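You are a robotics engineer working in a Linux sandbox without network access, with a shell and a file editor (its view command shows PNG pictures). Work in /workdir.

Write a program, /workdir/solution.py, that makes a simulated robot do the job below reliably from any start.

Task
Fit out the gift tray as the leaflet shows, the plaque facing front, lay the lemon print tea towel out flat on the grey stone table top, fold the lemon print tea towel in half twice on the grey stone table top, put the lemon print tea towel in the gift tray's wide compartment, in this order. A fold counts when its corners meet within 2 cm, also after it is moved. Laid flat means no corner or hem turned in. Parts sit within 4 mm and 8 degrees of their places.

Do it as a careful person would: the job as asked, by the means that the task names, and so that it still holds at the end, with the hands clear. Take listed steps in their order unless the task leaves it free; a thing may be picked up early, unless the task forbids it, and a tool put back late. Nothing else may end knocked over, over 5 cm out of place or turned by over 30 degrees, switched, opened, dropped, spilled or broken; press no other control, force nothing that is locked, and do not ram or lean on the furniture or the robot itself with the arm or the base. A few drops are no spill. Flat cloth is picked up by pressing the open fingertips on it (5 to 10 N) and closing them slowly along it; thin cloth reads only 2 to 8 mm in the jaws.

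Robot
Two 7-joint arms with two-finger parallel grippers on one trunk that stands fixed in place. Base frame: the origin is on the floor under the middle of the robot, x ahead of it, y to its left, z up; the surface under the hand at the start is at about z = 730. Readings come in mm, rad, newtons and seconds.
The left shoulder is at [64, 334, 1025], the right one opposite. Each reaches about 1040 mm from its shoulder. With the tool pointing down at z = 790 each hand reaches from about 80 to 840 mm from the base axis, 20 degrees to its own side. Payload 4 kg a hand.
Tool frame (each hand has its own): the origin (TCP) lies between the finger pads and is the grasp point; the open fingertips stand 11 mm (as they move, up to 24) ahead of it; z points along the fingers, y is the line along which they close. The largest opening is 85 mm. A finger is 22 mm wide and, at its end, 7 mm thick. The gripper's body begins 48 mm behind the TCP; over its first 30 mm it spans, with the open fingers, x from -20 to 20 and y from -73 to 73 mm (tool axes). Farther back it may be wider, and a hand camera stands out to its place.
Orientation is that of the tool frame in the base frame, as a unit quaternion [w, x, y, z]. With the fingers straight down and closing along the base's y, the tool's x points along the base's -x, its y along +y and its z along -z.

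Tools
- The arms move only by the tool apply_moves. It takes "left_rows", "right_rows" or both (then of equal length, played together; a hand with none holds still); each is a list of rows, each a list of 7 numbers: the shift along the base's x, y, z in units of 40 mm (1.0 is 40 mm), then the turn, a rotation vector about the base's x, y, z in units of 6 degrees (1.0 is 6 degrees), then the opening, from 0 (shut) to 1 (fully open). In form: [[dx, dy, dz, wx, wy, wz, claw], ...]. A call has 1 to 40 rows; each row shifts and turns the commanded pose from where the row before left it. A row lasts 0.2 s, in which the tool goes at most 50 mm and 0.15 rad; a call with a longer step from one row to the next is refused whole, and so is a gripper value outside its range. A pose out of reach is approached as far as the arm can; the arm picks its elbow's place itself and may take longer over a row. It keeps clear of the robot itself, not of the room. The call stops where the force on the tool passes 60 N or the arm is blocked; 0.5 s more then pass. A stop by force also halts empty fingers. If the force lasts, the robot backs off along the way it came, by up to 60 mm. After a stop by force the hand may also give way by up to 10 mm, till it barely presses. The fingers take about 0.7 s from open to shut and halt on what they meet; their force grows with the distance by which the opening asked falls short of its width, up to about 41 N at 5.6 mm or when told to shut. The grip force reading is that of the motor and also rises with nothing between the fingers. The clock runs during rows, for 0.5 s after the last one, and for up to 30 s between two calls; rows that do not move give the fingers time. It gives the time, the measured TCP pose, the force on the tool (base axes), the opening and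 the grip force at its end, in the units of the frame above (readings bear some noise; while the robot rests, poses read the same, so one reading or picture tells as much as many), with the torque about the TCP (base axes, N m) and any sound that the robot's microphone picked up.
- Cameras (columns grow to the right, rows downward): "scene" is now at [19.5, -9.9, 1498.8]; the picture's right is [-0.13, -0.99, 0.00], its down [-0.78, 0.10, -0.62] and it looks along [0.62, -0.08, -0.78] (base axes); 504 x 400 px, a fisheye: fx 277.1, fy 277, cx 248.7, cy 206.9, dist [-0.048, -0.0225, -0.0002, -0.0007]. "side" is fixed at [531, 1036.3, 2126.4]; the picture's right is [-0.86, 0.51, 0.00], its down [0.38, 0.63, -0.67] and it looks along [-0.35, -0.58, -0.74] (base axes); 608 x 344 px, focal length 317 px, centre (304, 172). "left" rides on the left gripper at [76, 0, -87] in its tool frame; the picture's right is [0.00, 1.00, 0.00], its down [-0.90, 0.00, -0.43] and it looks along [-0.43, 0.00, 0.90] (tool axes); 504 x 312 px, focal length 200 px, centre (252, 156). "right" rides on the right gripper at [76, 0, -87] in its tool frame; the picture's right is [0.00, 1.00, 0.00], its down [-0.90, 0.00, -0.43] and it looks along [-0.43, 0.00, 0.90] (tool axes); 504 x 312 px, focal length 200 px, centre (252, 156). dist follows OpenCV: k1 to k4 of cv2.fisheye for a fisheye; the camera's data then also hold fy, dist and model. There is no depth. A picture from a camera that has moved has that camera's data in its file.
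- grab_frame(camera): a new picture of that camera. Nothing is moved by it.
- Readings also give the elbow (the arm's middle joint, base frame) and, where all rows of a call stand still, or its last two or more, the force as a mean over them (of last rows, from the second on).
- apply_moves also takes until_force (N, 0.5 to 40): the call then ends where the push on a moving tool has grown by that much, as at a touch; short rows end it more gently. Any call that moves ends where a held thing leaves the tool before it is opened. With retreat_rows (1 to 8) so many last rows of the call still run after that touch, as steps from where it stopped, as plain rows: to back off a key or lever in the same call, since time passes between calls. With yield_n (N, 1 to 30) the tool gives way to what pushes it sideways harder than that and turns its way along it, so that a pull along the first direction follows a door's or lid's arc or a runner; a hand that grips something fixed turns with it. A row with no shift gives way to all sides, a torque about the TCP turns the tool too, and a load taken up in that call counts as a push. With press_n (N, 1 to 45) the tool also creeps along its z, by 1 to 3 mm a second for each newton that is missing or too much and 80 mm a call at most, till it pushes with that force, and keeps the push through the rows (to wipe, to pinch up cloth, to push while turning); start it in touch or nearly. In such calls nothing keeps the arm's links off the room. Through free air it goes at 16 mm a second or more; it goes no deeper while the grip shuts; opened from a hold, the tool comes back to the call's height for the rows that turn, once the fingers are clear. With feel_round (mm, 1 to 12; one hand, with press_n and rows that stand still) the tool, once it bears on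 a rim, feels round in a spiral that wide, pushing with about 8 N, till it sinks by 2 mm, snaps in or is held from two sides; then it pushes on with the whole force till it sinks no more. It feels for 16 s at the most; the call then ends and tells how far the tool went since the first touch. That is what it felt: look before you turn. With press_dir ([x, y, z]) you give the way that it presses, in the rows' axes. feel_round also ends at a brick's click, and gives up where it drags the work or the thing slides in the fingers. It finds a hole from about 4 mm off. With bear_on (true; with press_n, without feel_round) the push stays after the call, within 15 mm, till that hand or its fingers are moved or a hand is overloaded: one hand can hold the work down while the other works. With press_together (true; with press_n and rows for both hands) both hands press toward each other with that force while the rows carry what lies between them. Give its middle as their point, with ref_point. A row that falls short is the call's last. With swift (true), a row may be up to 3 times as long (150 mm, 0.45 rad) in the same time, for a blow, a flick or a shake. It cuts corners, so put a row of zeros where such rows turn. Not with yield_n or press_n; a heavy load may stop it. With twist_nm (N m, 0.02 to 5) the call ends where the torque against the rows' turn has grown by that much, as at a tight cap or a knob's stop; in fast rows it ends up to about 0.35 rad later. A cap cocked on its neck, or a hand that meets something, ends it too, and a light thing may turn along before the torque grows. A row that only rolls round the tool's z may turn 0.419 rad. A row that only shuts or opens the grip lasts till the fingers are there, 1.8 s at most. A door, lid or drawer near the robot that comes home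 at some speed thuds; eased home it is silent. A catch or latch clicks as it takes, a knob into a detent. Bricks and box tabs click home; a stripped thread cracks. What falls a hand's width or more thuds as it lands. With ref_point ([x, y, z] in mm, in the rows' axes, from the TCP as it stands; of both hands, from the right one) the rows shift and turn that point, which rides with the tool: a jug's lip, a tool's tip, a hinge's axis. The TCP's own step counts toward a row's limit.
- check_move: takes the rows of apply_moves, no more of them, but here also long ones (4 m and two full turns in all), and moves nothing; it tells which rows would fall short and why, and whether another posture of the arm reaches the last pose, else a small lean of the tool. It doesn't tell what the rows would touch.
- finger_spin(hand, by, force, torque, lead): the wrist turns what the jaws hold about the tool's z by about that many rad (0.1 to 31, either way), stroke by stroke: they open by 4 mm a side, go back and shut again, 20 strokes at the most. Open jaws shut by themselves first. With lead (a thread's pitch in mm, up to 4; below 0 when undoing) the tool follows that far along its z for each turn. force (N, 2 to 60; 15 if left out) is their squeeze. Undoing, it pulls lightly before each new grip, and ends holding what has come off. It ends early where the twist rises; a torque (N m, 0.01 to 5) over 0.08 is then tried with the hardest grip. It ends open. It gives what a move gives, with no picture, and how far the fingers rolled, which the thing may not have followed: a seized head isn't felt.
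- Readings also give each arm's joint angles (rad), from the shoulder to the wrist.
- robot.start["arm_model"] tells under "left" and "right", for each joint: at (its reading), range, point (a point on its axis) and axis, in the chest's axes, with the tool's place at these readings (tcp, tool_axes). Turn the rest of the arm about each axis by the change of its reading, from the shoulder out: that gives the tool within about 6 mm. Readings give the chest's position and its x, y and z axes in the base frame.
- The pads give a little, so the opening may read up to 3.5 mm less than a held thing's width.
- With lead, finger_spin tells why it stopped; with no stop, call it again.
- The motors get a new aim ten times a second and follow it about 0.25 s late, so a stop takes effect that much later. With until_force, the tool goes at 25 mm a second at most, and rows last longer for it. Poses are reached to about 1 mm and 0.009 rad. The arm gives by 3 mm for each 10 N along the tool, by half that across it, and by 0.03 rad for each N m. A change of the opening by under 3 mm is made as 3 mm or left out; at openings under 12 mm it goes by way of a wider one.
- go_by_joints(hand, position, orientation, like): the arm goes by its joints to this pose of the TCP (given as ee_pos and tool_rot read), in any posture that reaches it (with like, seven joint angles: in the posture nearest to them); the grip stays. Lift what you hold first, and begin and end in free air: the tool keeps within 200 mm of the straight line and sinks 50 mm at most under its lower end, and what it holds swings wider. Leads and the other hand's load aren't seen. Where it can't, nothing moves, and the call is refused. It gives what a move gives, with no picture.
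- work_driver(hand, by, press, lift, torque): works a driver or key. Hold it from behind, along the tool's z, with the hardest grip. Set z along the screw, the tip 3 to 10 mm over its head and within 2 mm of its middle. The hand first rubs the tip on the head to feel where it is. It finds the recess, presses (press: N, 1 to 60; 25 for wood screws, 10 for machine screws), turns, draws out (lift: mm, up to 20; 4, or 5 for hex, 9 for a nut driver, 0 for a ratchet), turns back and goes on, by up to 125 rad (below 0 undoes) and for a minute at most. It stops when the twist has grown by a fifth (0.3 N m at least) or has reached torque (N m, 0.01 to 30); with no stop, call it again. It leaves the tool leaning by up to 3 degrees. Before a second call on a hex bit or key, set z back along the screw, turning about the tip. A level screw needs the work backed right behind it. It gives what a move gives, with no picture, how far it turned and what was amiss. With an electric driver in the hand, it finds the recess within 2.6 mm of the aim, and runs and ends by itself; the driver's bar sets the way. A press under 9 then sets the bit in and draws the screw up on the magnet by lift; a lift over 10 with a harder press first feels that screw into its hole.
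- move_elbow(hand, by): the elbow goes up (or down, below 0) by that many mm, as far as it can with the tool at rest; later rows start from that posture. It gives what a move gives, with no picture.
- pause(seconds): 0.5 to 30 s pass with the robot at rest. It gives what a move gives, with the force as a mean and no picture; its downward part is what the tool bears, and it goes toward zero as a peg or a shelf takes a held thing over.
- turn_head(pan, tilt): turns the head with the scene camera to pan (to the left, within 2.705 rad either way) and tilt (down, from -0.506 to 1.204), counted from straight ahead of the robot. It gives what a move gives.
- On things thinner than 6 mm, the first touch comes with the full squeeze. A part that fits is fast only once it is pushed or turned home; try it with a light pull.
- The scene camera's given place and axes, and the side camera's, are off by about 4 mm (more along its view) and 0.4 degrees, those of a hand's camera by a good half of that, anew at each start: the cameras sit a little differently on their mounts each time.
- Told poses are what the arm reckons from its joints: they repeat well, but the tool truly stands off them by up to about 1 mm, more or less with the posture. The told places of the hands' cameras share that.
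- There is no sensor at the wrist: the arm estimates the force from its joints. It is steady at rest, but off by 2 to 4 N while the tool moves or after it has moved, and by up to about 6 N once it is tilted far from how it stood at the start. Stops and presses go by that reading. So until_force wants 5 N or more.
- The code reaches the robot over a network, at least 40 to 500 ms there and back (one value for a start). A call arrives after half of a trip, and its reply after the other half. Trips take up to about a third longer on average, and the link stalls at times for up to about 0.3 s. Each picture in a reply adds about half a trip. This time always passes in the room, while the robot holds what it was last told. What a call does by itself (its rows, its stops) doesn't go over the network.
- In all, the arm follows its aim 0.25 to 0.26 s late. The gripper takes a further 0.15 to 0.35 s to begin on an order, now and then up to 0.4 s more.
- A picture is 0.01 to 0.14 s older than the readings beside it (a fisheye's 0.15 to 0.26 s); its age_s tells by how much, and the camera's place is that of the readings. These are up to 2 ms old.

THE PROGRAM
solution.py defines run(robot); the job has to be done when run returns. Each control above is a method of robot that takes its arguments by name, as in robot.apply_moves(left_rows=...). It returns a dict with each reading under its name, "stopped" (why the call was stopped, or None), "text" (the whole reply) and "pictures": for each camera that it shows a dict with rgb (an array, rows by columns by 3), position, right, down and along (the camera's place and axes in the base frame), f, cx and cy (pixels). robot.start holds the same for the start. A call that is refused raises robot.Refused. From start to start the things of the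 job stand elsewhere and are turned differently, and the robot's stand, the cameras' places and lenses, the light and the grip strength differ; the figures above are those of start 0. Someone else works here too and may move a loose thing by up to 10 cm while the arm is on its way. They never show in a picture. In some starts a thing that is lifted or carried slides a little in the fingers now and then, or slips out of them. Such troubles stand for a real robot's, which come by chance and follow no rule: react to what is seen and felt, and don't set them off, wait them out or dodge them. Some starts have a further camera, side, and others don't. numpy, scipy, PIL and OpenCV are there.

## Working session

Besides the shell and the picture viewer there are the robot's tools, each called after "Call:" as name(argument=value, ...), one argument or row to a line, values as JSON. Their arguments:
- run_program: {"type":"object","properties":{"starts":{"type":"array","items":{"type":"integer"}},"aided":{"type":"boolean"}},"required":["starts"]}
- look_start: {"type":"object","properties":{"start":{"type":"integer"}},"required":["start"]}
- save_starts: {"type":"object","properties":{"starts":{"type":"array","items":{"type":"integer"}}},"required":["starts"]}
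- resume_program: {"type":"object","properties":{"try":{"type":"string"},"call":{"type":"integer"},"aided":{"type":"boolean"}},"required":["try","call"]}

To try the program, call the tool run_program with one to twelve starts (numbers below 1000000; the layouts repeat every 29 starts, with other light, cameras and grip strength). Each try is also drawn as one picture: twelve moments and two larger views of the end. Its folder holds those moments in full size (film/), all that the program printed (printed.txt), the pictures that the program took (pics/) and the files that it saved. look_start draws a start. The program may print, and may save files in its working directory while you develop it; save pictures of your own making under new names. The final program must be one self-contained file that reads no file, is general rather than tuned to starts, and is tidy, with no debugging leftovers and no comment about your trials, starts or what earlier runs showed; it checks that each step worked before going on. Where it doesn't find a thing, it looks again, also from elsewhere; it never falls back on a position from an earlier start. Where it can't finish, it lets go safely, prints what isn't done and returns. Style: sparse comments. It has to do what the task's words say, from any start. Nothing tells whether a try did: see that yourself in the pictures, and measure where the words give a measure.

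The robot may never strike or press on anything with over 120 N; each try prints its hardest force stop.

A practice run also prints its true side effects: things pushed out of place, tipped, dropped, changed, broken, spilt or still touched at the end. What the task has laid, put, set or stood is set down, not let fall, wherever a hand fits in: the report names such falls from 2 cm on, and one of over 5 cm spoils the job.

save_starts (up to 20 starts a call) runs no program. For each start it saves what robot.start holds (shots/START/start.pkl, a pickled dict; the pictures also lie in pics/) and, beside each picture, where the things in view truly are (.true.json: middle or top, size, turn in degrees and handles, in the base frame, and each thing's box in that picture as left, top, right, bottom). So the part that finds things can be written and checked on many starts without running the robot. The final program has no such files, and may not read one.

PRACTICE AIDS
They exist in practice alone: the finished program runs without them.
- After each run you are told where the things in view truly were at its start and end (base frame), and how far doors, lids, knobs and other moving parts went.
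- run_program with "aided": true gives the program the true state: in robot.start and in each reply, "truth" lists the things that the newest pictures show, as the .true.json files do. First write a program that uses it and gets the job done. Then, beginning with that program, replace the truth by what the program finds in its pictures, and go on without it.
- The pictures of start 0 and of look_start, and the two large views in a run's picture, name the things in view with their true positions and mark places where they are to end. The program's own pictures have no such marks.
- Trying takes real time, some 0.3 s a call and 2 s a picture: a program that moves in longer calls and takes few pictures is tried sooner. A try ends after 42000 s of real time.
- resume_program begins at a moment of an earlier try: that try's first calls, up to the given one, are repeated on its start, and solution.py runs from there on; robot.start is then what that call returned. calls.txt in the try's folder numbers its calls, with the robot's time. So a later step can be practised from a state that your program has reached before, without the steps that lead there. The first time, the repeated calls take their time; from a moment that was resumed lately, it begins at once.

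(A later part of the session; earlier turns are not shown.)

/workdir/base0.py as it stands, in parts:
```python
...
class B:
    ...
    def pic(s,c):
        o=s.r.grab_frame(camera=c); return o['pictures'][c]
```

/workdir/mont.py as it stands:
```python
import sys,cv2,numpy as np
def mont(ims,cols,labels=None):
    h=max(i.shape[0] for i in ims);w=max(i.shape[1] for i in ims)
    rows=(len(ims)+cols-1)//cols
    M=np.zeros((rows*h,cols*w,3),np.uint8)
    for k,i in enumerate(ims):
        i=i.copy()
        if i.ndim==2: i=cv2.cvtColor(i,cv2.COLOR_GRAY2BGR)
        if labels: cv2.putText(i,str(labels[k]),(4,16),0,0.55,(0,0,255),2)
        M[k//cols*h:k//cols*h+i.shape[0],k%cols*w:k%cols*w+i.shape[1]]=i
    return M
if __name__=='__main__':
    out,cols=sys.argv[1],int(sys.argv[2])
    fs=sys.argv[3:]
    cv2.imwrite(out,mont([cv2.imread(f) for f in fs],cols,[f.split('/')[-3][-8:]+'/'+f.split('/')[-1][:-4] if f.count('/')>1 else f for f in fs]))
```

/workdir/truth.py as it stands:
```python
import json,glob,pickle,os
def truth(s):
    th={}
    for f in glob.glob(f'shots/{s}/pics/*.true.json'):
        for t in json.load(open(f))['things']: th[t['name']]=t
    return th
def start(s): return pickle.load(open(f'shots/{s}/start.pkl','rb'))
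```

View /workdir/v/a.png

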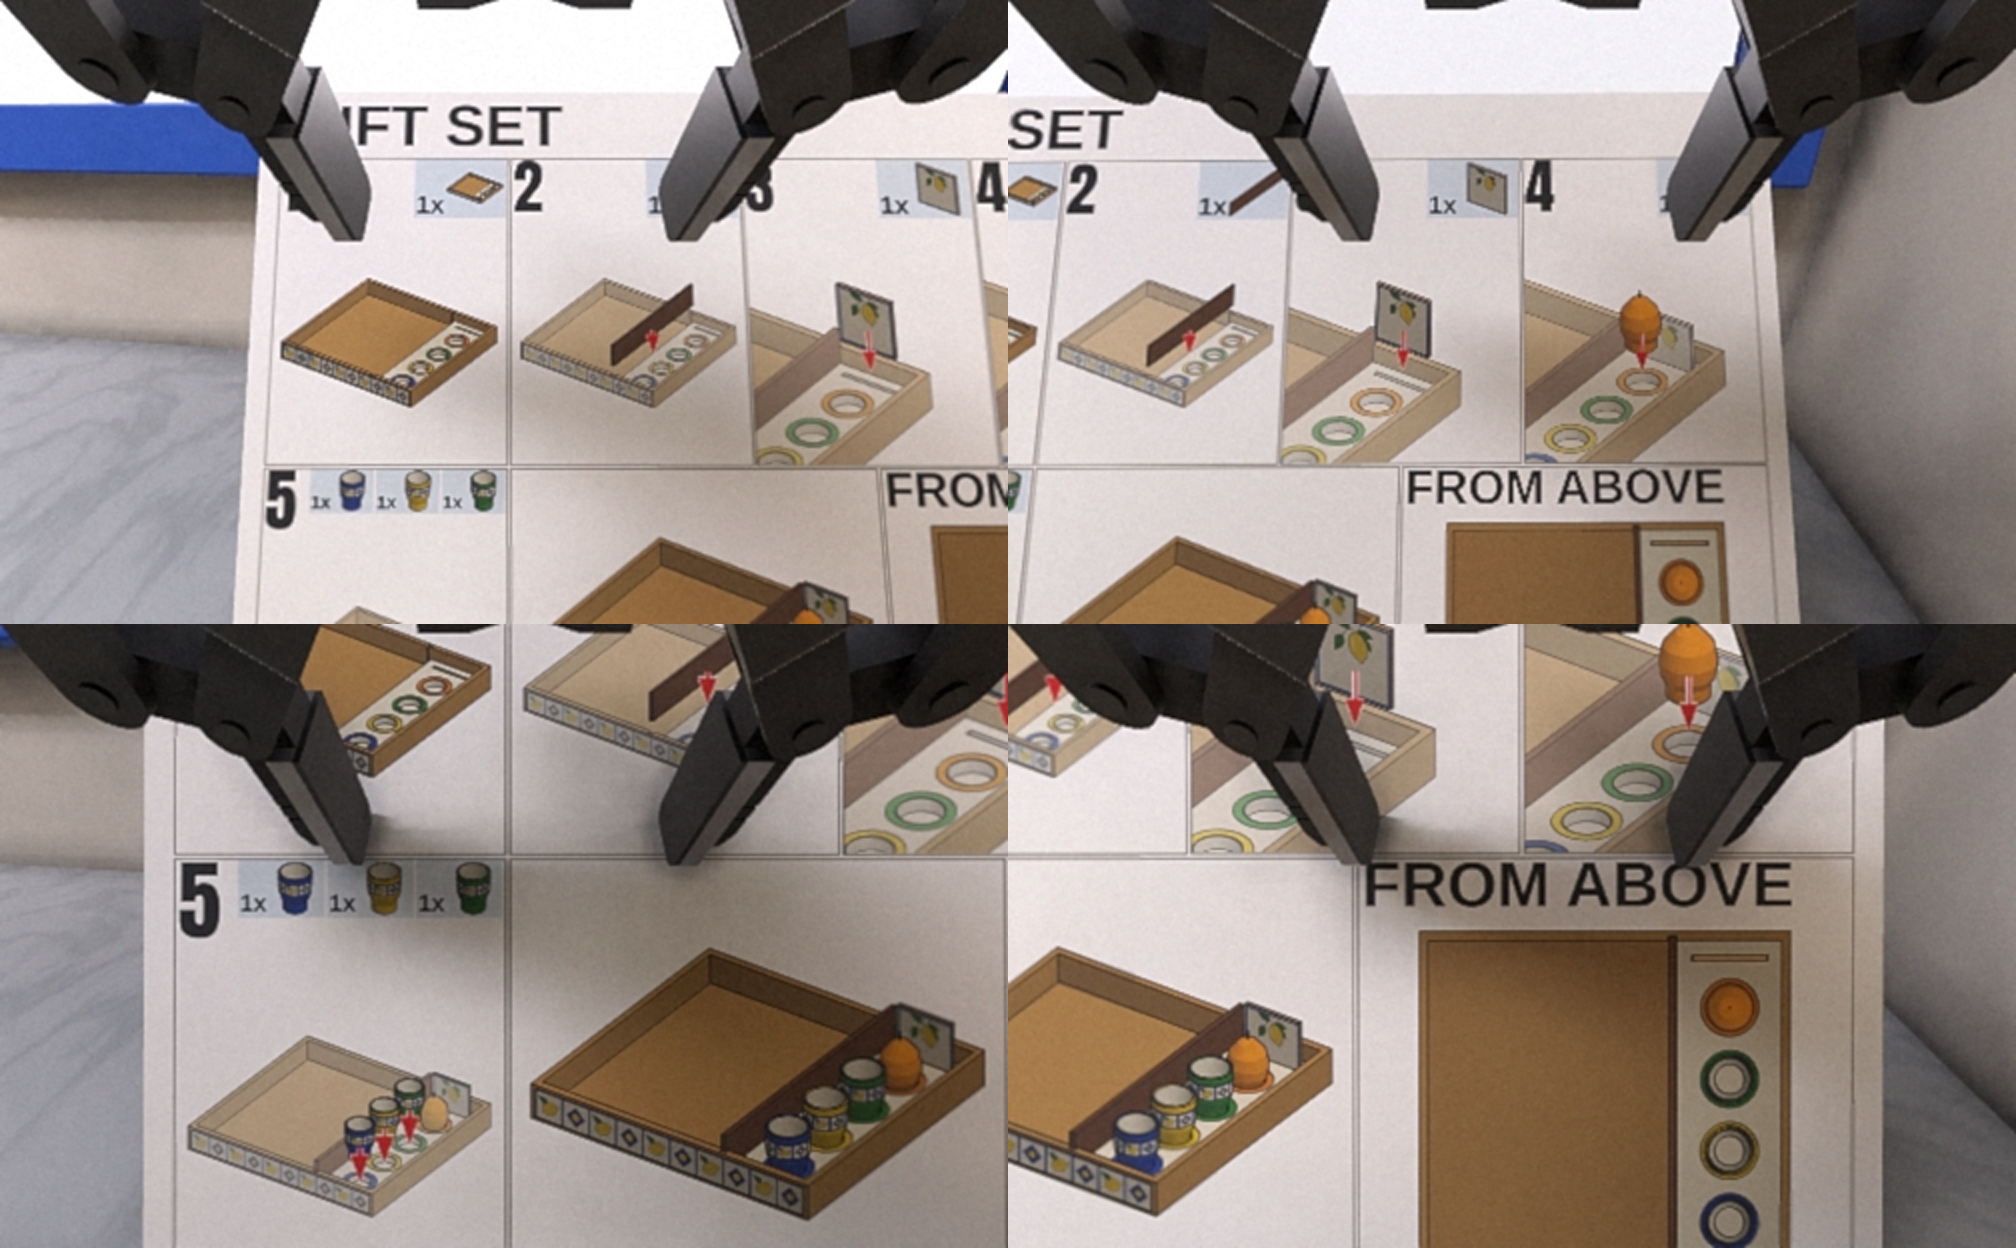

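View /workdir/v/b.png

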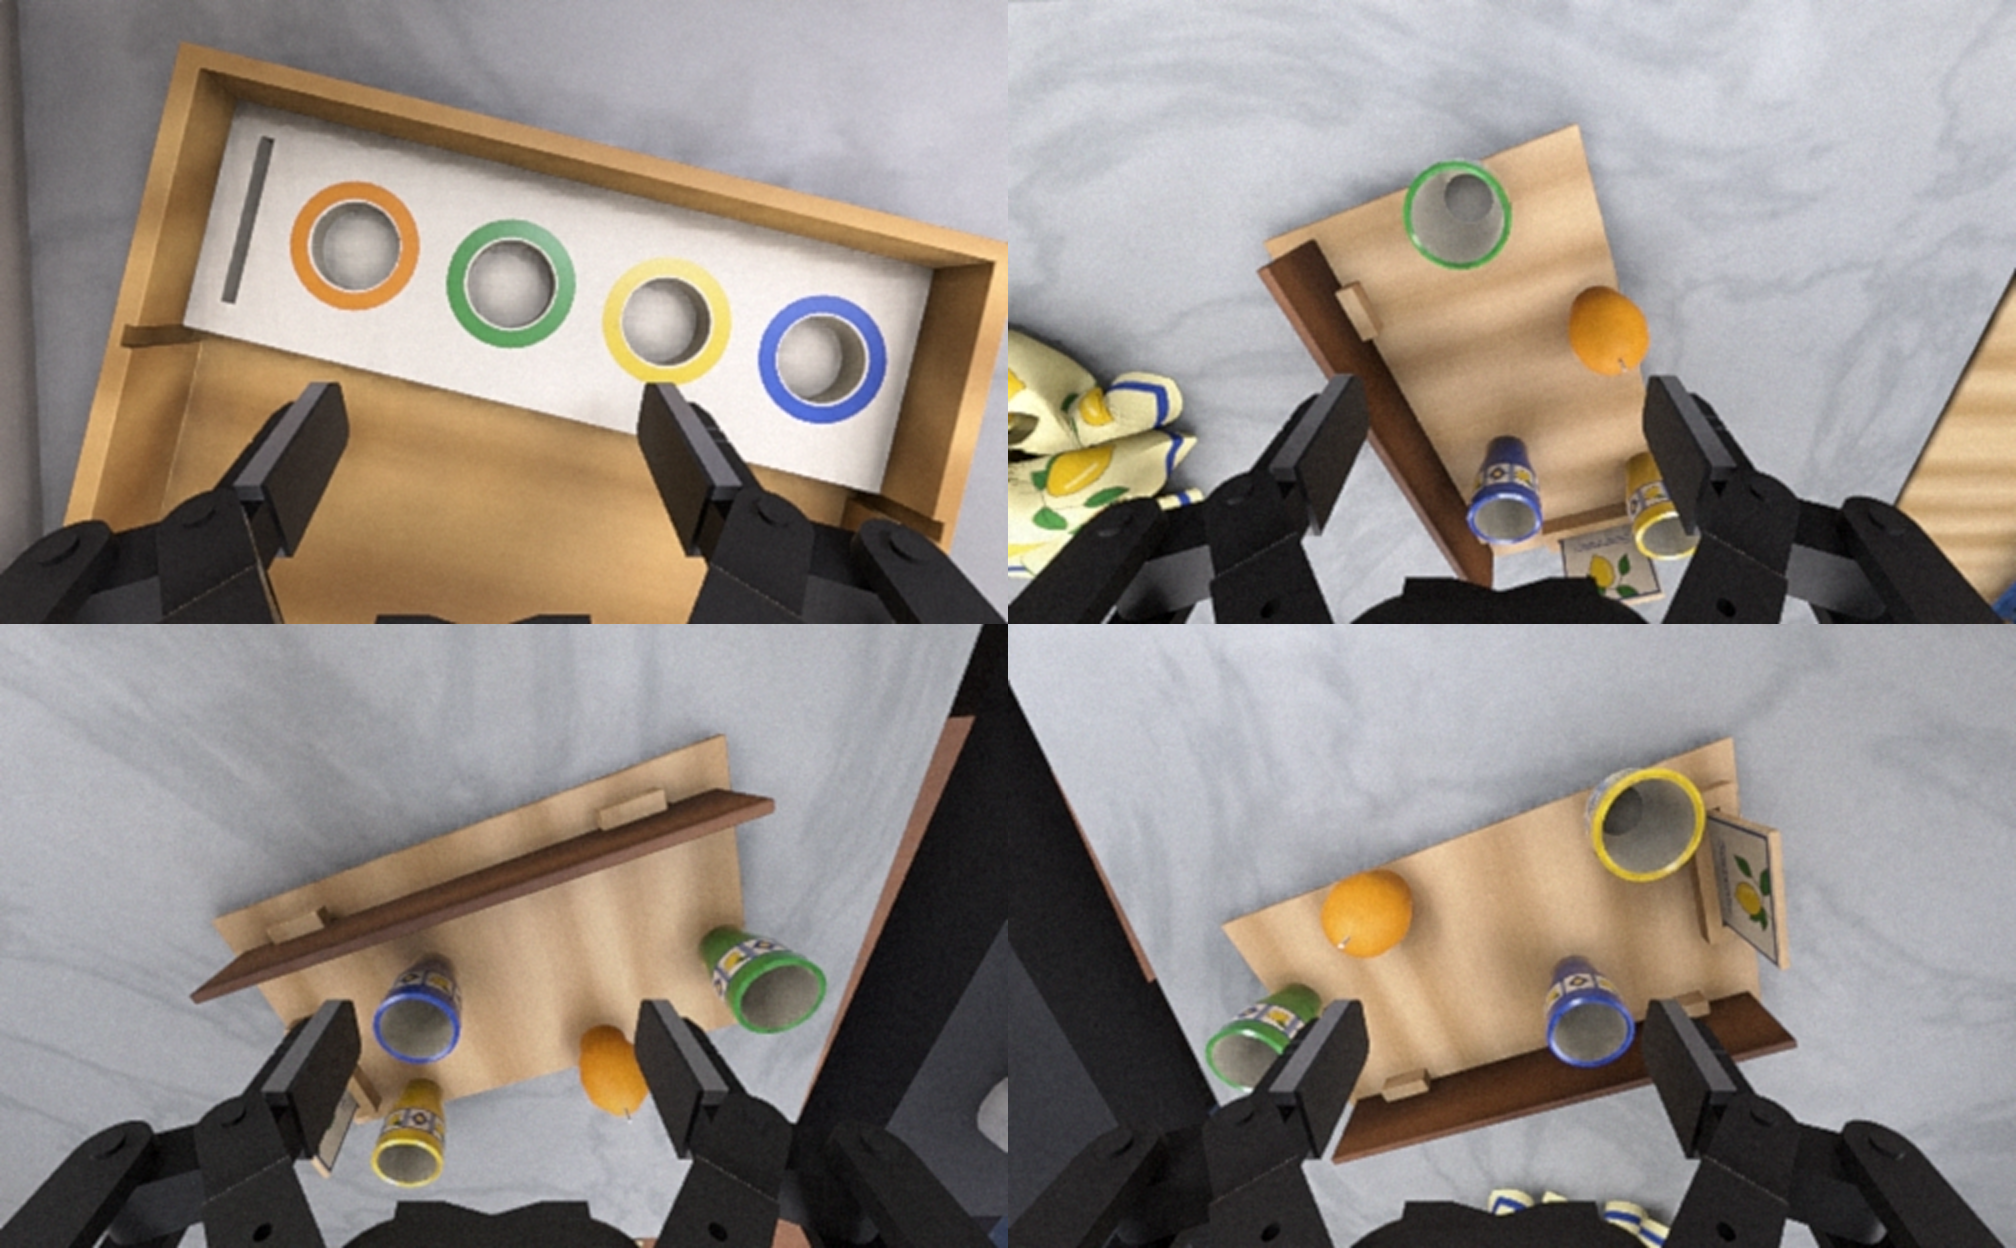

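View /workdir/runs/003_start1/film.png

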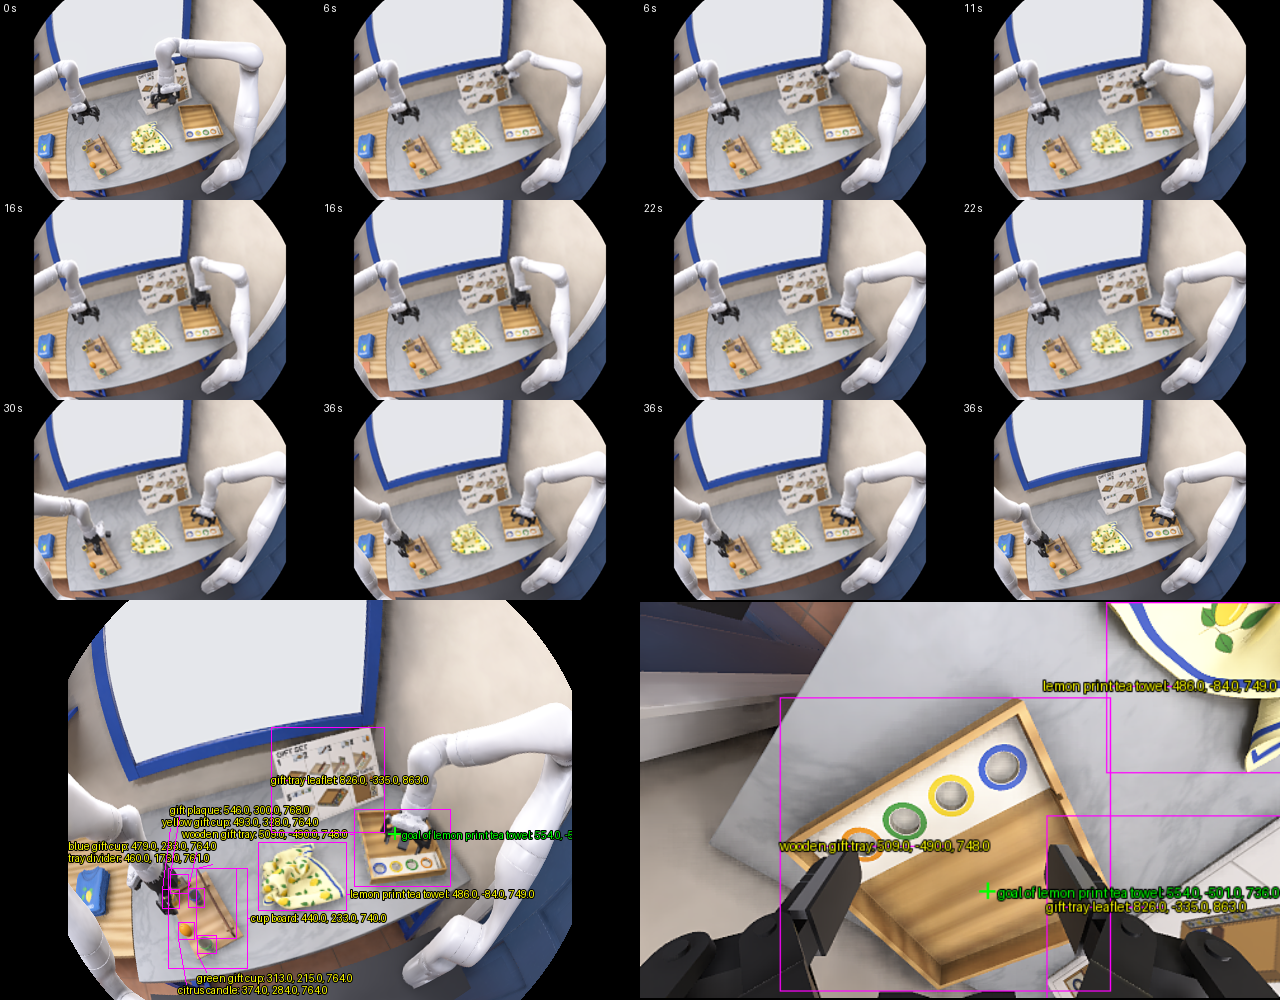

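```bash
mkdir -p /workdir/src; cd /workdir; cat > src/a_rig.py <<'E'
import numpy as np
import cv2
from scipy import ndimage
from scipy.optimize import least_squares, minimize
from scipy.spatial.transform import Rotation

HANDS = ("left", "right")
JAW = 85.0
CAMERA_AT = np.array([76.0, 0.0, -87.0])
UP = np.array([0.0, 0.0, 1.0])


class Trouble(Exception):
    pass


def unit(v):
    v = np.asarray(v, float)
    return v / max(np.linalg.norm(v), 1e-9)


def norm(v):
    return float(np.linalg.norm(v))


def wrap(a):
    return (a + 180.0) % 360.0 - 180.0


def heading(v):
    return float(np.degrees(np.arctan2(v[1], v[0])))


def direction(yaw):
    return np.array([np.cos(np.radians(yaw)), np.sin(np.radians(yaw)), 0.0])


def at(p, z):
    return np.array([p[0], p[1], z], float)


def turn(axis, degrees):
    return Rotation.from_rotvec(unit(axis) * np.radians(degrees)).as_matrix()


def rotvec(R):
    return Rotation.from_matrix(R).as_rotvec()


def tool(yaw, pitch=0.0, roll=0.0):
    """Fingers down, camera side toward yaw; pitch swings the fingertips toward the camera side."""
    down = np.diag([1.0, -1.0, -1.0])
    return turn(UP, yaw) @ turn([0, 1, 0], -pitch) @ turn([1, 0, 0], roll) @ down


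class Rig:
    """The robot, with its newest readings and the poses that were last commanded."""

    def __init__(self, robot):
        self.robot = robot
        self.now = dict(robot.start)
        self.aim = {h: self.pose(h) for h in HANDS}
        self.claw = {h: float(np.clip(self.width(h) / JAW, 0, 1)) for h in HANDS}

    def call(self, name, **args):
        reply = getattr(self.robot, name)(**args)
        self.now.update(reply)
        self.reply = reply
        return reply

    def pos(self, h):
        return np.array(self.now[h + "_ee_pos"], float)

    def rot(self, h):
        w, x, y, z = self.now[h + "_tool_rot"]
        return Rotation.from_quat([x, y, z, w]).as_matrix()

    def pose(self, h):
        return self.pos(h), self.rot(h)

    def width(self, h):
        return float(self.now[h + "_gripper_width"])

    def force(self, h):
        return np.array(self.now[h + "_contact_force"], float)

    def joints(self, h):
        return np.array(self.now[h + "_joint angles"], float)

    def play(self, tracks, **options):
        """Plays equally long lists of (position, rotation, claw), one entry a row."""
        n = len(next(iter(tracks.values())))
        for i in range(0, n, 40):
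            rows = {}
            for h, track in tracks.items():
                p0, R0 = self.aim[h]
                rows[h + "_rows"] = []
                for p, R, claw in track[i:i + 40]:
                    row = [*((p - p0) / 40), *(np.degrees(rotvec(R @ R0.T)) / 6), np.clip(claw, 0, 1)]
                    rows[h + "_rows"].append([round(float(v), 5) for v in row])
                    p0, R0 = p, R
                self.aim[h], self.claw[h] = (p0, R0), claw
            reply = self.call("apply_moves", **rows, **options)
            if reply["stopped"] or "press_n" in options or "yield_n" in options:
                for h in tracks:
                    self.aim[h] = self.pose(h)
            if reply["stopped"]:
                return reply["stopped"]
        return None

    def move(self, goals, step=45.0, swing=8.0, **options):
        """Moves one or both hands through equally many waypoints (position, rotation[, claw])."""
        tracks = {h: [] for h in goals}
        last = {h: (*self.aim[h], self.claw[h]) for h in goals}
        for k in range(len(next(iter(goals.values())))):
            legs, n = {}, 1
            for h, way in goals.items():
                p0, R0, c0 = last[h]
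                p = p0 if way[k][0] is None else np.asarray(way[k][0], float)
                R = R0 if way[k][1] is None else way[k][1]
                c = way[k][2] if len(way[k]) > 2 else c0
                w = rotvec(R @ R0.T)
                n = max(n, int(np.ceil(norm(p - p0) / step)), int(np.ceil(np.degrees(norm(w)) / swing)))
                legs[h], last[h] = (p0, R0, p, w, c), (p, R, c)
            for h, (p0, R0, p, w, c) in legs.items():
                for t in np.arange(1, n + 1) / n:
                    tracks[h].append((p0 + t * (p - p0), Rotation.from_rotvec(t * w).as_matrix() @ R0, c))
        return self.play(tracks, **options)

    def go(self, h, p=None, R=None, claw=None, **options):
        return self.move({h: [(p, R, self.claw[h] if claw is None else claw)]}, **options)

    def grip(self, hands, opening, rows=1, **options):
        hands = [hands] if isinstance(hands, str) else hands
        return self.play({h: [(*self.aim[h], c) for c in np.linspace(self.claw[h], opening / JAW, rows + 1)[1:]]
                          for h in hands}, **options)

    def frame(self, camera):
        return self.call("grab_frame", camera=camera)["pictures"][camera]
E
cat src/a_rig.py > solution.py; cat >> solution.py <<'E'
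def tw(g):
    for t in g.now['truth']:
        if 'towel' in t['name']: return t
def say(g,m):
    print(m, g.now['time'], g.reply['stopped'], [l for l in g.reply['text'].split('\n') if ':' not in l or 'short' in l or 'press' in l], {h:(g.pos(h).tolist(),g.force(h).tolist(),g.width(h),g.now[h+'_grasp_force']) for h in ['right']})
def run(robot):
    g=Rig(robot)
    c=np.array(tw(g)['own_corners']); m=np.array(tw(g)['centre'])
    d=unit(at(m-c[3],0)); p=c[3]+d*22
    R=tool(heading(d)+30)
    print(c,p,heading(d))
    g.go('right',at(p,830),R,0.5); say(g,'above'); g.frame('right')
    g.go('right',at(p,760)); say(g,'low')
    g.go('right',at(p,735),until_force=6); say(g,'touch')
    g.grip('right',0,rows=8,press_n=7); say(g,'shut'); print(g.reply['text'])
    g.frame('right')
    g.go('right',at(p,830),step=20); say(g,'lift'); g.frame('right'); g.frame('scene');print(tw(g))
    g.go('right',[450,-100,1000],step=30); say(g,'lift'); g.frame('scene');print(tw(g))
    g.go('right',[450,-100,1280],step=30); say(g,'lift'); g.frame('scene');print(tw(g)); g.frame('side')
    g.call('pause',seconds=2); g.frame('scene');print(tw(g))
    g.move({'right':[([620,-250,1250],None),([550,-150,1000],None),([450,0,800],None),([350,130,770],None)]},step=25); say(g,'drag'); g.frame('scene');print(tw(g))
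    g.grip('right',50); g.go('right',[350,130,900]); g.go('right',[380,-100,1050],tool(180),1); g.frame('right'); g.frame('scene');print(tw(g))
E
```

```text
(no output)
```

Call:
run_program(
  starts=[1],
  aided=true,
)

```text
start 1: the program ran to its end; ended at 30 s after 23 calls; force stops 0; side effects: none; picture: runs/004_start1/film.png
truly, at the start (base frame, mm): wooden gift tray middle [509.0, -490.0, 748.0], turned 166.0 degrees; tray divider middle [460.0, 176.0, 761.0], turned -71.0 degrees; blue gift cup middle [479.0, 233.0, 764.0], turned 126.0 degrees; yellow gift cup middle [493.0, 328.0, 764.0], turned -86.0 degrees; green gift cup middle [313.0, 215.0, 764.0], turned -147.0 degrees; citrus candle middle [374.0, 284.0, 764.0], turned -24.0 degrees; gift plaque middle [546.0, 300.0, 768.0], turned -71.0 degrees; lemon print tea towel middle [486.0, -84.0, 749.0], its own corners [[571.0, -56.0, 731.0], [427.0, 23.0, 731.0], [437.0, -220.0, 731.0], [622.0, -195.0, 732.0]], 34% lying open; grey stone table top top [637.0, -68.0, 730.0], turned 93.0 degrees; gift tray's wide compartment top [554.0, -501.0, 736.0], turned 166.0 degrees; cup board middle [440.0, 233.0, 740.0], turned -71.0 degrees; gift tray leaflet middle [826.0, -336.0, 863.0], turned -80.0 degrees
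truly, at the end (base frame, mm): wooden gift tray middle [509.0, -490.0, 748.0], turned 166.0 degrees; tray divider middle [460.0, 176.0, 761.0], turned -71.0 degrees; blue gift cup middle [479.0, 233.0, 764.0], turned 126.0 degrees; yellow gift cup middle [493.0, 328.0, 764.0], turned -86.0 degrees; green gift cup middle [313.0, 215.0, 764.0], turned -147.0 degrees; citrus candle middle [374.0, 284.0, 764.0], turned -24.0 degrees; gift plaque middle [546.0, 300.0, 768.0], turned -71.0 degrees; lemon print tea towel middle [499.0, -161.0, 751.0], its own corners [[566.0, -145.0, 731.0], [553.0, -117.0, 731.0], [444.0, -192.0, 731.0], [559.0, -154.0, 733.0]], 17% lying open; grey stone table top top [637.0, -68.0, 730.0], turned 93.0 degrees; gift tray's wide compartment top [554.0, -501.0, 736.0], turned 166.0 degrees; cup board middle [440.0, 233.0, 740.0], turned -71.0 degrees
.6, 1.5, -0.7], 2.0, 39.2)}
{'name': 'lemon print tea towel', 'centre': [485.0, -88.0, 754.0], 'corners': [[427.0, 23.0, 731.0], [383.0, -227.0, 731.0], [628.0, -185.0, 804.0], [558.0, -4.0, 741.0]], 'top_z': 825.0, 'own_corners': [[570.0, -58.0, 731.0], [427.0, 23.0, 731.0], [437.0, -220.0, 731.0], [612.0, -183.0, 807.0]], 'lies_open': 0.34}
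lift 14.8 None [] {'right': ([449.2, -100.3, 997.6], [-2.6, 0.5, 0.5], 2.0, 39.7)}
{'name': 'lemon print tea towel', 'centre': [441.0, -78.0, 795.0], 'corners': [[361.0, -159.0, 815.0], [431.0, -222.0, 731.0], [548.0, -74.0, 731.0], [426.0, 23.0, 731.0]], 'top_z': 992.0, 'own_corners': [[548.0, -74.0, 731.0], [426.0, 23.0, 731.0], [431.0, -222.0, 731.0], [458.0, -102.0, 976.0]], 'lies_open': 0.18}
lift 18.6 None ['right hand out of reach, approached as far as the arm can: row 9 (row 9: joint 6 at its end (1 is at the shoulder); short by 7.0 mm and 0.0 rad)'] {'right': ([449.0, -100.5, 1243.0], [-0.8, 0.2, -0.2], 2.0, 39.8)}
{'name': 'lemon print tea towel', 'centre': [426.0, -96.0, 974.0], 'corners': [[359.0, -47.0, 822.0], [412.0, -213.0, 918.0], [454.0, -195.0, 930.0], [441.0, 2.0, 778.0]], 'top_z': 1237.0, 'own_corners': [[477.0, -94.0, 923.0], [477.0, -45.0, 734.0], [406.0, -142.0, 845.0], [457.0, -102.0, 1222.0]], 'lies_open': 0.13}
{'name': 'lemon print tea towel', 'centre': [427.0, -95.0, 974.0], 'corners': [[357.0, -43.0, 823.0], [402.0, -208.0, 918.0], [446.0, -192.0, 928.0], [443.0, -2.0, 776.0]], 'top_z': 1236.0, 'own_corners': [[478.0, -94.0, 922.0], [482.0, -48.0, 734.0], [408.0, -136.0, 844.0], [457.0, -102.0, 1221.0]], 'lies_open': 0.13}
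drag 24.0 None ['right hand out of reach, approached as far as the arm can: row 4 (row 4: joint 6 at its end (1 is at the shoulder); short by 6.0 mm and 0.017 rad)'] {'right': ([512.4, -156.9, 1231.9], [-2.0, 1.0, 0.9], 2.0, 39.7)}
{'name': 'lemon print tea towel', 'centre': [495.0, -155.0, 963.0], 'corners': [[466.0, -256.0, 904.0], [497.0, -262.0, 918.0], [564.0, -102.0, 731.0], [449.0, -84.0, 788.0]], 'top_z': 1225.0, 'own_corners': [[553.0, -152.0, 913.0], [564.0, -102.0, 731.0], [480.0, -193.0, 832.0], [521.0, -158.0, 1210.0]], 'lies_open': 0.13}
{'name': 'lemon print tea towel', 'centre': [499.0, -161.0, 751.0], 'corners': [[417.0, -170.0, 742.0], [507.0, -278.0, 742.0], [577.0, -179.0, 768.0], [498.0, -47.0, 731.0]], 'top_z': 802.0, 'own_corners': [[566.0, -145.0, 731.0], [553.0, -117.0, 731.0], [444.0, -192.0, 731.0], [559.0, -154.0, 733.0]], 'lies_open': 0.17}
```

```bash
cd /workdir; d=$(ls -d runs/* | tail -1); cut -c1-420 $d/printed.txt;  python3 mont.py v/a.png 4 $(ls $d/pics/*.png | grep -v /000_)
```

```text
[[ 571.  -56.  731.]
 [ 427.   23.  731.]
 [ 437. -220.  731.]
 [ 622. -195.  732.]] [ 604.95620076 -181.08925209  732.        ] 140.7794858251559
above 1.7 None [] {'right': ([604.9, -180.0, 829.2], [-1.4, 1.0, 0.7], 42.5, 0.1)}
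low 3.2 None [] {'right': ([604.4, -180.8, 759.5], [-2.4, 0.8, 0.8], 42.5, 0.1)}
touch 4.6 stopped in row 1 (right hand): the force on the tool changed by as much as was asked; the commanded pose now lies on the row's line, as far along as the tool got [] {'right': ([604.9, -180.9, 753.7], [-2.9, 0.8, 1.9], 42.5, 0.3)}
shut 9.5 None [] {'right': ([605.7, -180.6, 755.7], [-1.6, -0.7, 7.3], 2.0, 40.0)}
time: 9.5
left_ee_pos: [507.3, 194.4, 1006.4]
left_tool_rot: [0.0, 0.0, 1.0, 0.0]
left_contact_force: [-0.7, -0.8, -0.2]
left_mean force: [-0.65, -0.8, -0.19]
left_moment: [-0.01, -0.18, 0.05]
left_gripper_width: 85.0
left_grasp_force: 0.1
left_joint angles: [-0.178, 0.518, -0.757, 1.449, 0.36, 1.318, 2.536]
left_elbow: [260.0, 373.0, 1393.1]
right_ee_pos: [605.7, -180.6, 755.7]
right_tool_rot: [0.002, 0.079, 0.997, 0.0]
right_contact_force: [-1.6, -0.7, 7.3]
right_mean force: [-2.02, 0.91, 7.56]
right_moment: [0.11, -0.26, -0.29]
right_gripper_width: 2.0
right_grasp_force: 40.0
right_joint angles: [-0.119, 1.079, -0.773, 1.381, 0.817, 1.011, 2.157]
right_elbow: [425.0, -381.0, 1227.8]
right joints allow a turn about the tool's z of: [6.283, -1.047]
chest position: [-0.2, -0.1, 1024.9]
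chest axes: [[1.0, 0.0, 0.0001], [0.0, 1.0, 0.0], [-0.0001, 0.0, 1.0]]
head pan, tilt: [-0.309, 0.771]
lift 11.4 None [] {'right': ([604.3, -181.5, 827.8], [-1.6, 1.5, -0.7], 2.0, 39.2)}
{'name': 'lemon print tea towel', 'centre': [485.0, -88.0, 754.0], 'corners': [[427.0, 23.0, 731.0], [383.0, -227.0, 731.0], [628.0, -185.0, 804.0], [558.0, -4.0, 741.0]], 'top_z': 825.0, 'own_corners': [[570.0, -58.0, 731.0], [427.0, 23.0, 731.0], [437.0, -220.0, 731.0], [612.0, -183.0, 807.0]], 'lies_open': 0.34}
lift 14.8 None [] {'right': ([449.2, -100.3, 997.6], [-2.6, 0.5, 0.5], 2.0, 39.7)}
{'name': 'lemon print tea towel', 'centre': [441.0, -78.0, 795.0], 'corners': [[361.0, -159.0, 815.0], [431.0, -222.0, 731.0], [548.0, -74.0, 731.0], [426.0, 23.0, 731.0]], 'top_z': 992.0, 'own_corners': [[548.0, -74.0, 731.0], [426.0, 23.0, 731.0], [431.0, -222.0, 731.0], [458.0, -102.0, 976.0]], 'lies_open': 0.18}
lift 18.6 None ['right hand out of reach, approached as far as the arm can: row 9 (row 9: joint 6 at its end (1 is at the shoulder); short by 7.0 mm and 0.0 rad)'] {'right': ([449.0, -100.5, 1243.0], [-0.8, 0.2, -0.2], 2.0, 39.8)}
{'name': 'lemon print tea towel', 'centre': [426.0, -96.0, 974.0], 'corners': [[359.0, -47.0, 822.0], [412.0, -213.0, 918.0], [454.0, -195.0, 930.0], [441.0, 2.0, 778.0]], 'top_z': 1237.0, 'own_corners': [[477.0, -94.0, 923.0], [477.0, -45.0, 734.0], [406.0, -142.0, 845.0], [457.0, -102.0, 1222.0]], 'lies_open': 0.13}
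{'name': 'lemon print tea towel', 'centre': [427.0, -95.0, 974.0], 'corners': [[357.0, -43.0, 823.0], [402.0, -208.0, 918.0], [446.0, -192.0, 928.0], [443.0, -2.0, 776.0]], 'top_z': 1236.0, 'own_corners': [[478.0, -94.0, 922.0], [482.0, -48.0, 734.0], [408.0, -136.0, 844.0], [457.0, -102.0, 1221.0]], 'lies_open': 0.13}
drag 24.0 None ['right hand out of reach, approached as far as the arm can: row 4 (row 4: joint 6 at its end (1 is at the shoulder); short by 6.0 mm and 0.017 rad)'] {'right': ([512.4, -156.9, 1231.9], [-2.0, 1.0, 0.9], 2.0, 39.7)}
{'name': 'lemon print tea towel', 'centre': [495.0, -155.0, 963.0], 'corners': [[466.0, -256.0, 904.0], [497.0, -262.0, 918.0], [564.0, -102.0, 731.0], [449.0, -84.0, 788.0]], 'top_z': 1225.0, 'own_corners': [[553.0, -152.0, 913.0], [564.0, -102.0, 731.0], [480.0, -193.0, 832.0], [521.0, -158.0, 1210.0]], 'lies_open': 0.13}
{'name': 'lemon print tea towel', 'centre': [499.0, -161.0, 751.0], 'corners': [[417.0, -170.0, 742.0], [507.0, -278.0, 742.0], [577.0, -179.0, 768.0], [498.0, -47.0, 731.0]], 'top_z': 802.0, 'own_corners': [[566.0, -145.0, 731.0], [553.0, -117.0, 731.0], [444.0, -192.0, 731.0], [559.0, -154.0, 733.0]], 'lies_open': 0.17}
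```

View /workdir/v/a.png

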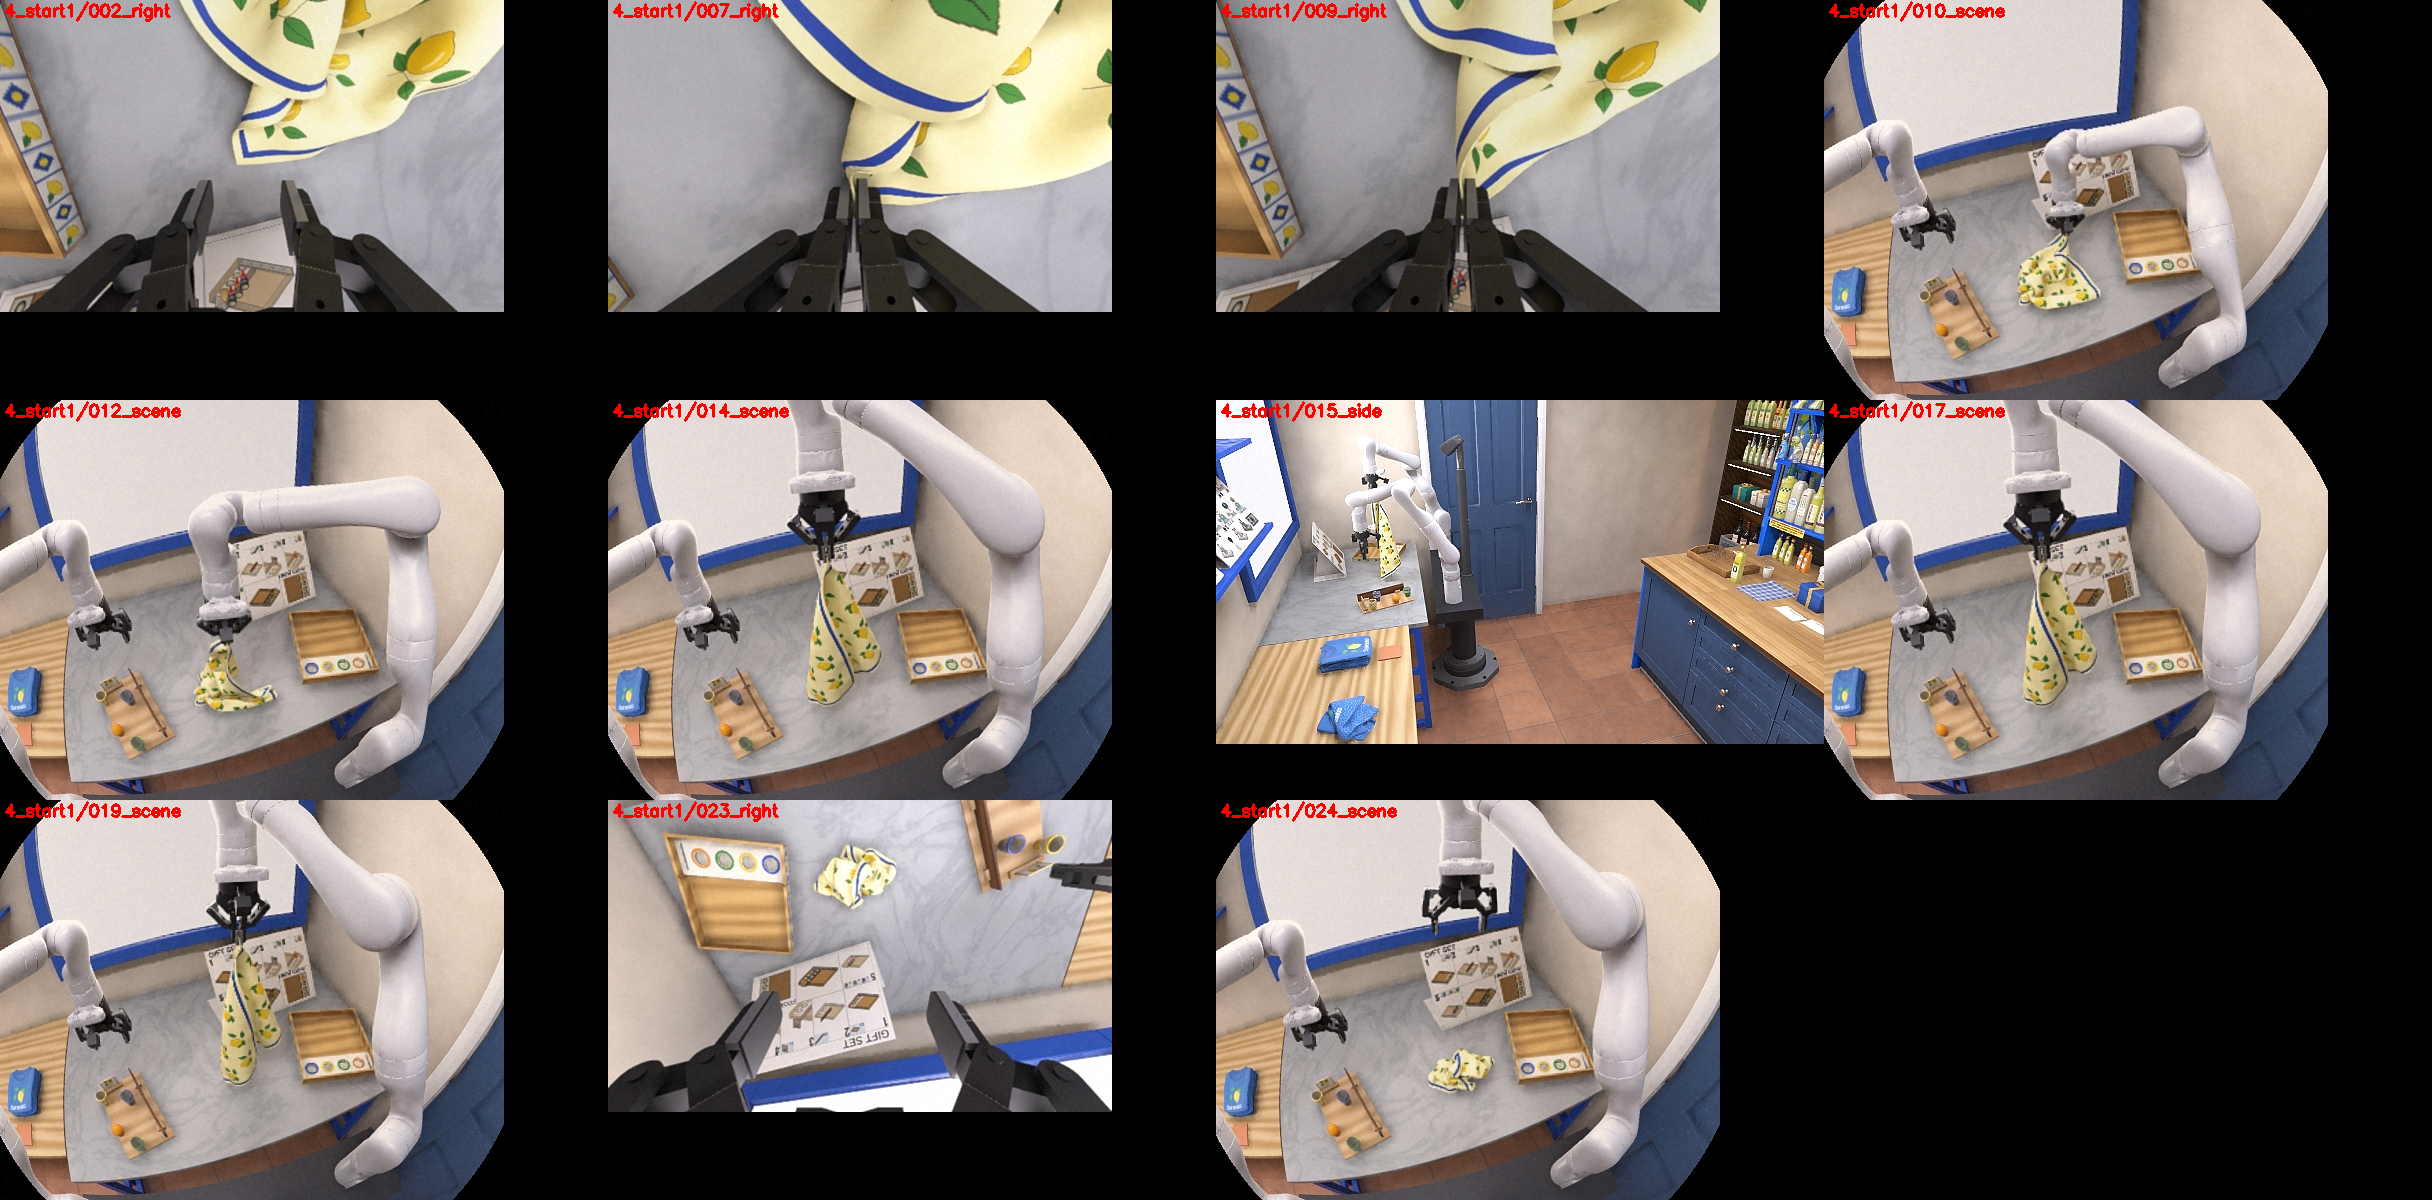

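```bash
cd /workdir; cat > src/b_cam.py <<'E'


def project(pic, points):
    """Pixels of base-frame points; far outside the picture for those behind the camera."""
    d = np.asarray(points, float) - pic["position"]
    x, y, z = d @ pic["right"], d @ pic["down"], d @ pic["along"]
    if pic.get("model") == "fisheye":
        r = np.hypot(x, y) + 1e-9
        t = np.arctan2(r, z)
        k = pic["dist"]
        s = t * (1 + k[0] * t ** 2 + k[1] * t ** 4 + k[2] * t ** 6 + k[3] * t ** 8) / r
        seen = t < 1.05
    else:
        s = 1 / np.maximum(z, 1e-3)
        seen = z > 5
    uv = np.stack([pic["cx"] + pic["f"] * s * x, pic["cy"] + pic.get("fy", pic["f"]) * s * y], -1) - 0.5
    return np.where(seen[..., None], uv, -1e4)


def rays(pic, uv):
    uv = np.asarray(uv, float) + 0.5
    x, y = (uv[..., 0] - pic["cx"]) / pic["f"], (uv[..., 1] - pic["cy"]) / pic.get("fy", pic["f"])
    if pic.get("model") == "fisheye":
        r = np.hypot(x, y) + 1e-9
        k, t = pic["dist"], r
        for _ in range(12):
            t = np.minimum(r / (1 + k[0] * t ** 2 + k[1] * t ** 4 + k[2] * t ** 6 + k[3] * t ** 8), 1.4)
        x, y = x * np.tan(t) / r, y * np.tan(t) / r
    return x[..., None] * pic["right"] + y[..., None] * pic["down"] + pic["along"]


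def on_level(pic, uv, z):
    """Where the rays through these pixels meet the level z."""
    d = rays(pic, uv)
    return pic["position"] + d * ((z - pic["position"][2]) / np.minimum(d[..., 2], -1e-3))[..., None]
E
cat > lib.py <<'E'
import glob,json,pickle,os,sys
exec(''.join(open(f).read() for f in sorted(glob.glob('/workdir/src/[a-y]_*.py'))))
from mont import mont
from truth import truth,start
def loadpic(f):
    p=json.load(open(f[:-4]+'.json'))
    p={k:(np.array(v,float) if isinstance(v,list) else v) for k,v in p.items()}
    p['rgb']=cv2.imread(f)[...,::-1].copy()
    return p
def lastrun(k=-1): return sorted(glob.glob('/workdir/runs/*'),key=lambda f:int(os.path.basename(f).split('_')[0]))[k]
def ortho(pic,c,half,res,z):
    a=np.arange(-half,half,res)
    X,Y=np.meshgrid(c[0]-a,c[1]-a,indexing='ij')
    uv=project(pic,np.stack([X,Y,X*0+z],-1)).astype(np.float32)
    return cv2.remap(pic['rgb'],uv[...,0],uv[...,1],cv2.INTER_CUBIC)[...,::-1].copy()
E
python3 - <<'E'
from lib import *
ims=[]
for s in range(28):
    t=truth(s)['lemon print tea towel'];p=start(s)['pictures']['scene']
    c=t['centre'];im=ortho(p,c,200,1.6,735)
    for i,q in enumerate(t['own_corners']):
        cv2.putText(im,str(i),(int((c[1]-q[1]+200)/1.6)-4,int((c[0]-q[0]+200)/1.6)+4),0,0.45,(0,0,255),1)
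    ims.append(im)
cv2.imwrite('v/a.png',mont(ims,7,list(range(28))))
E
```

```text
(no output)
```

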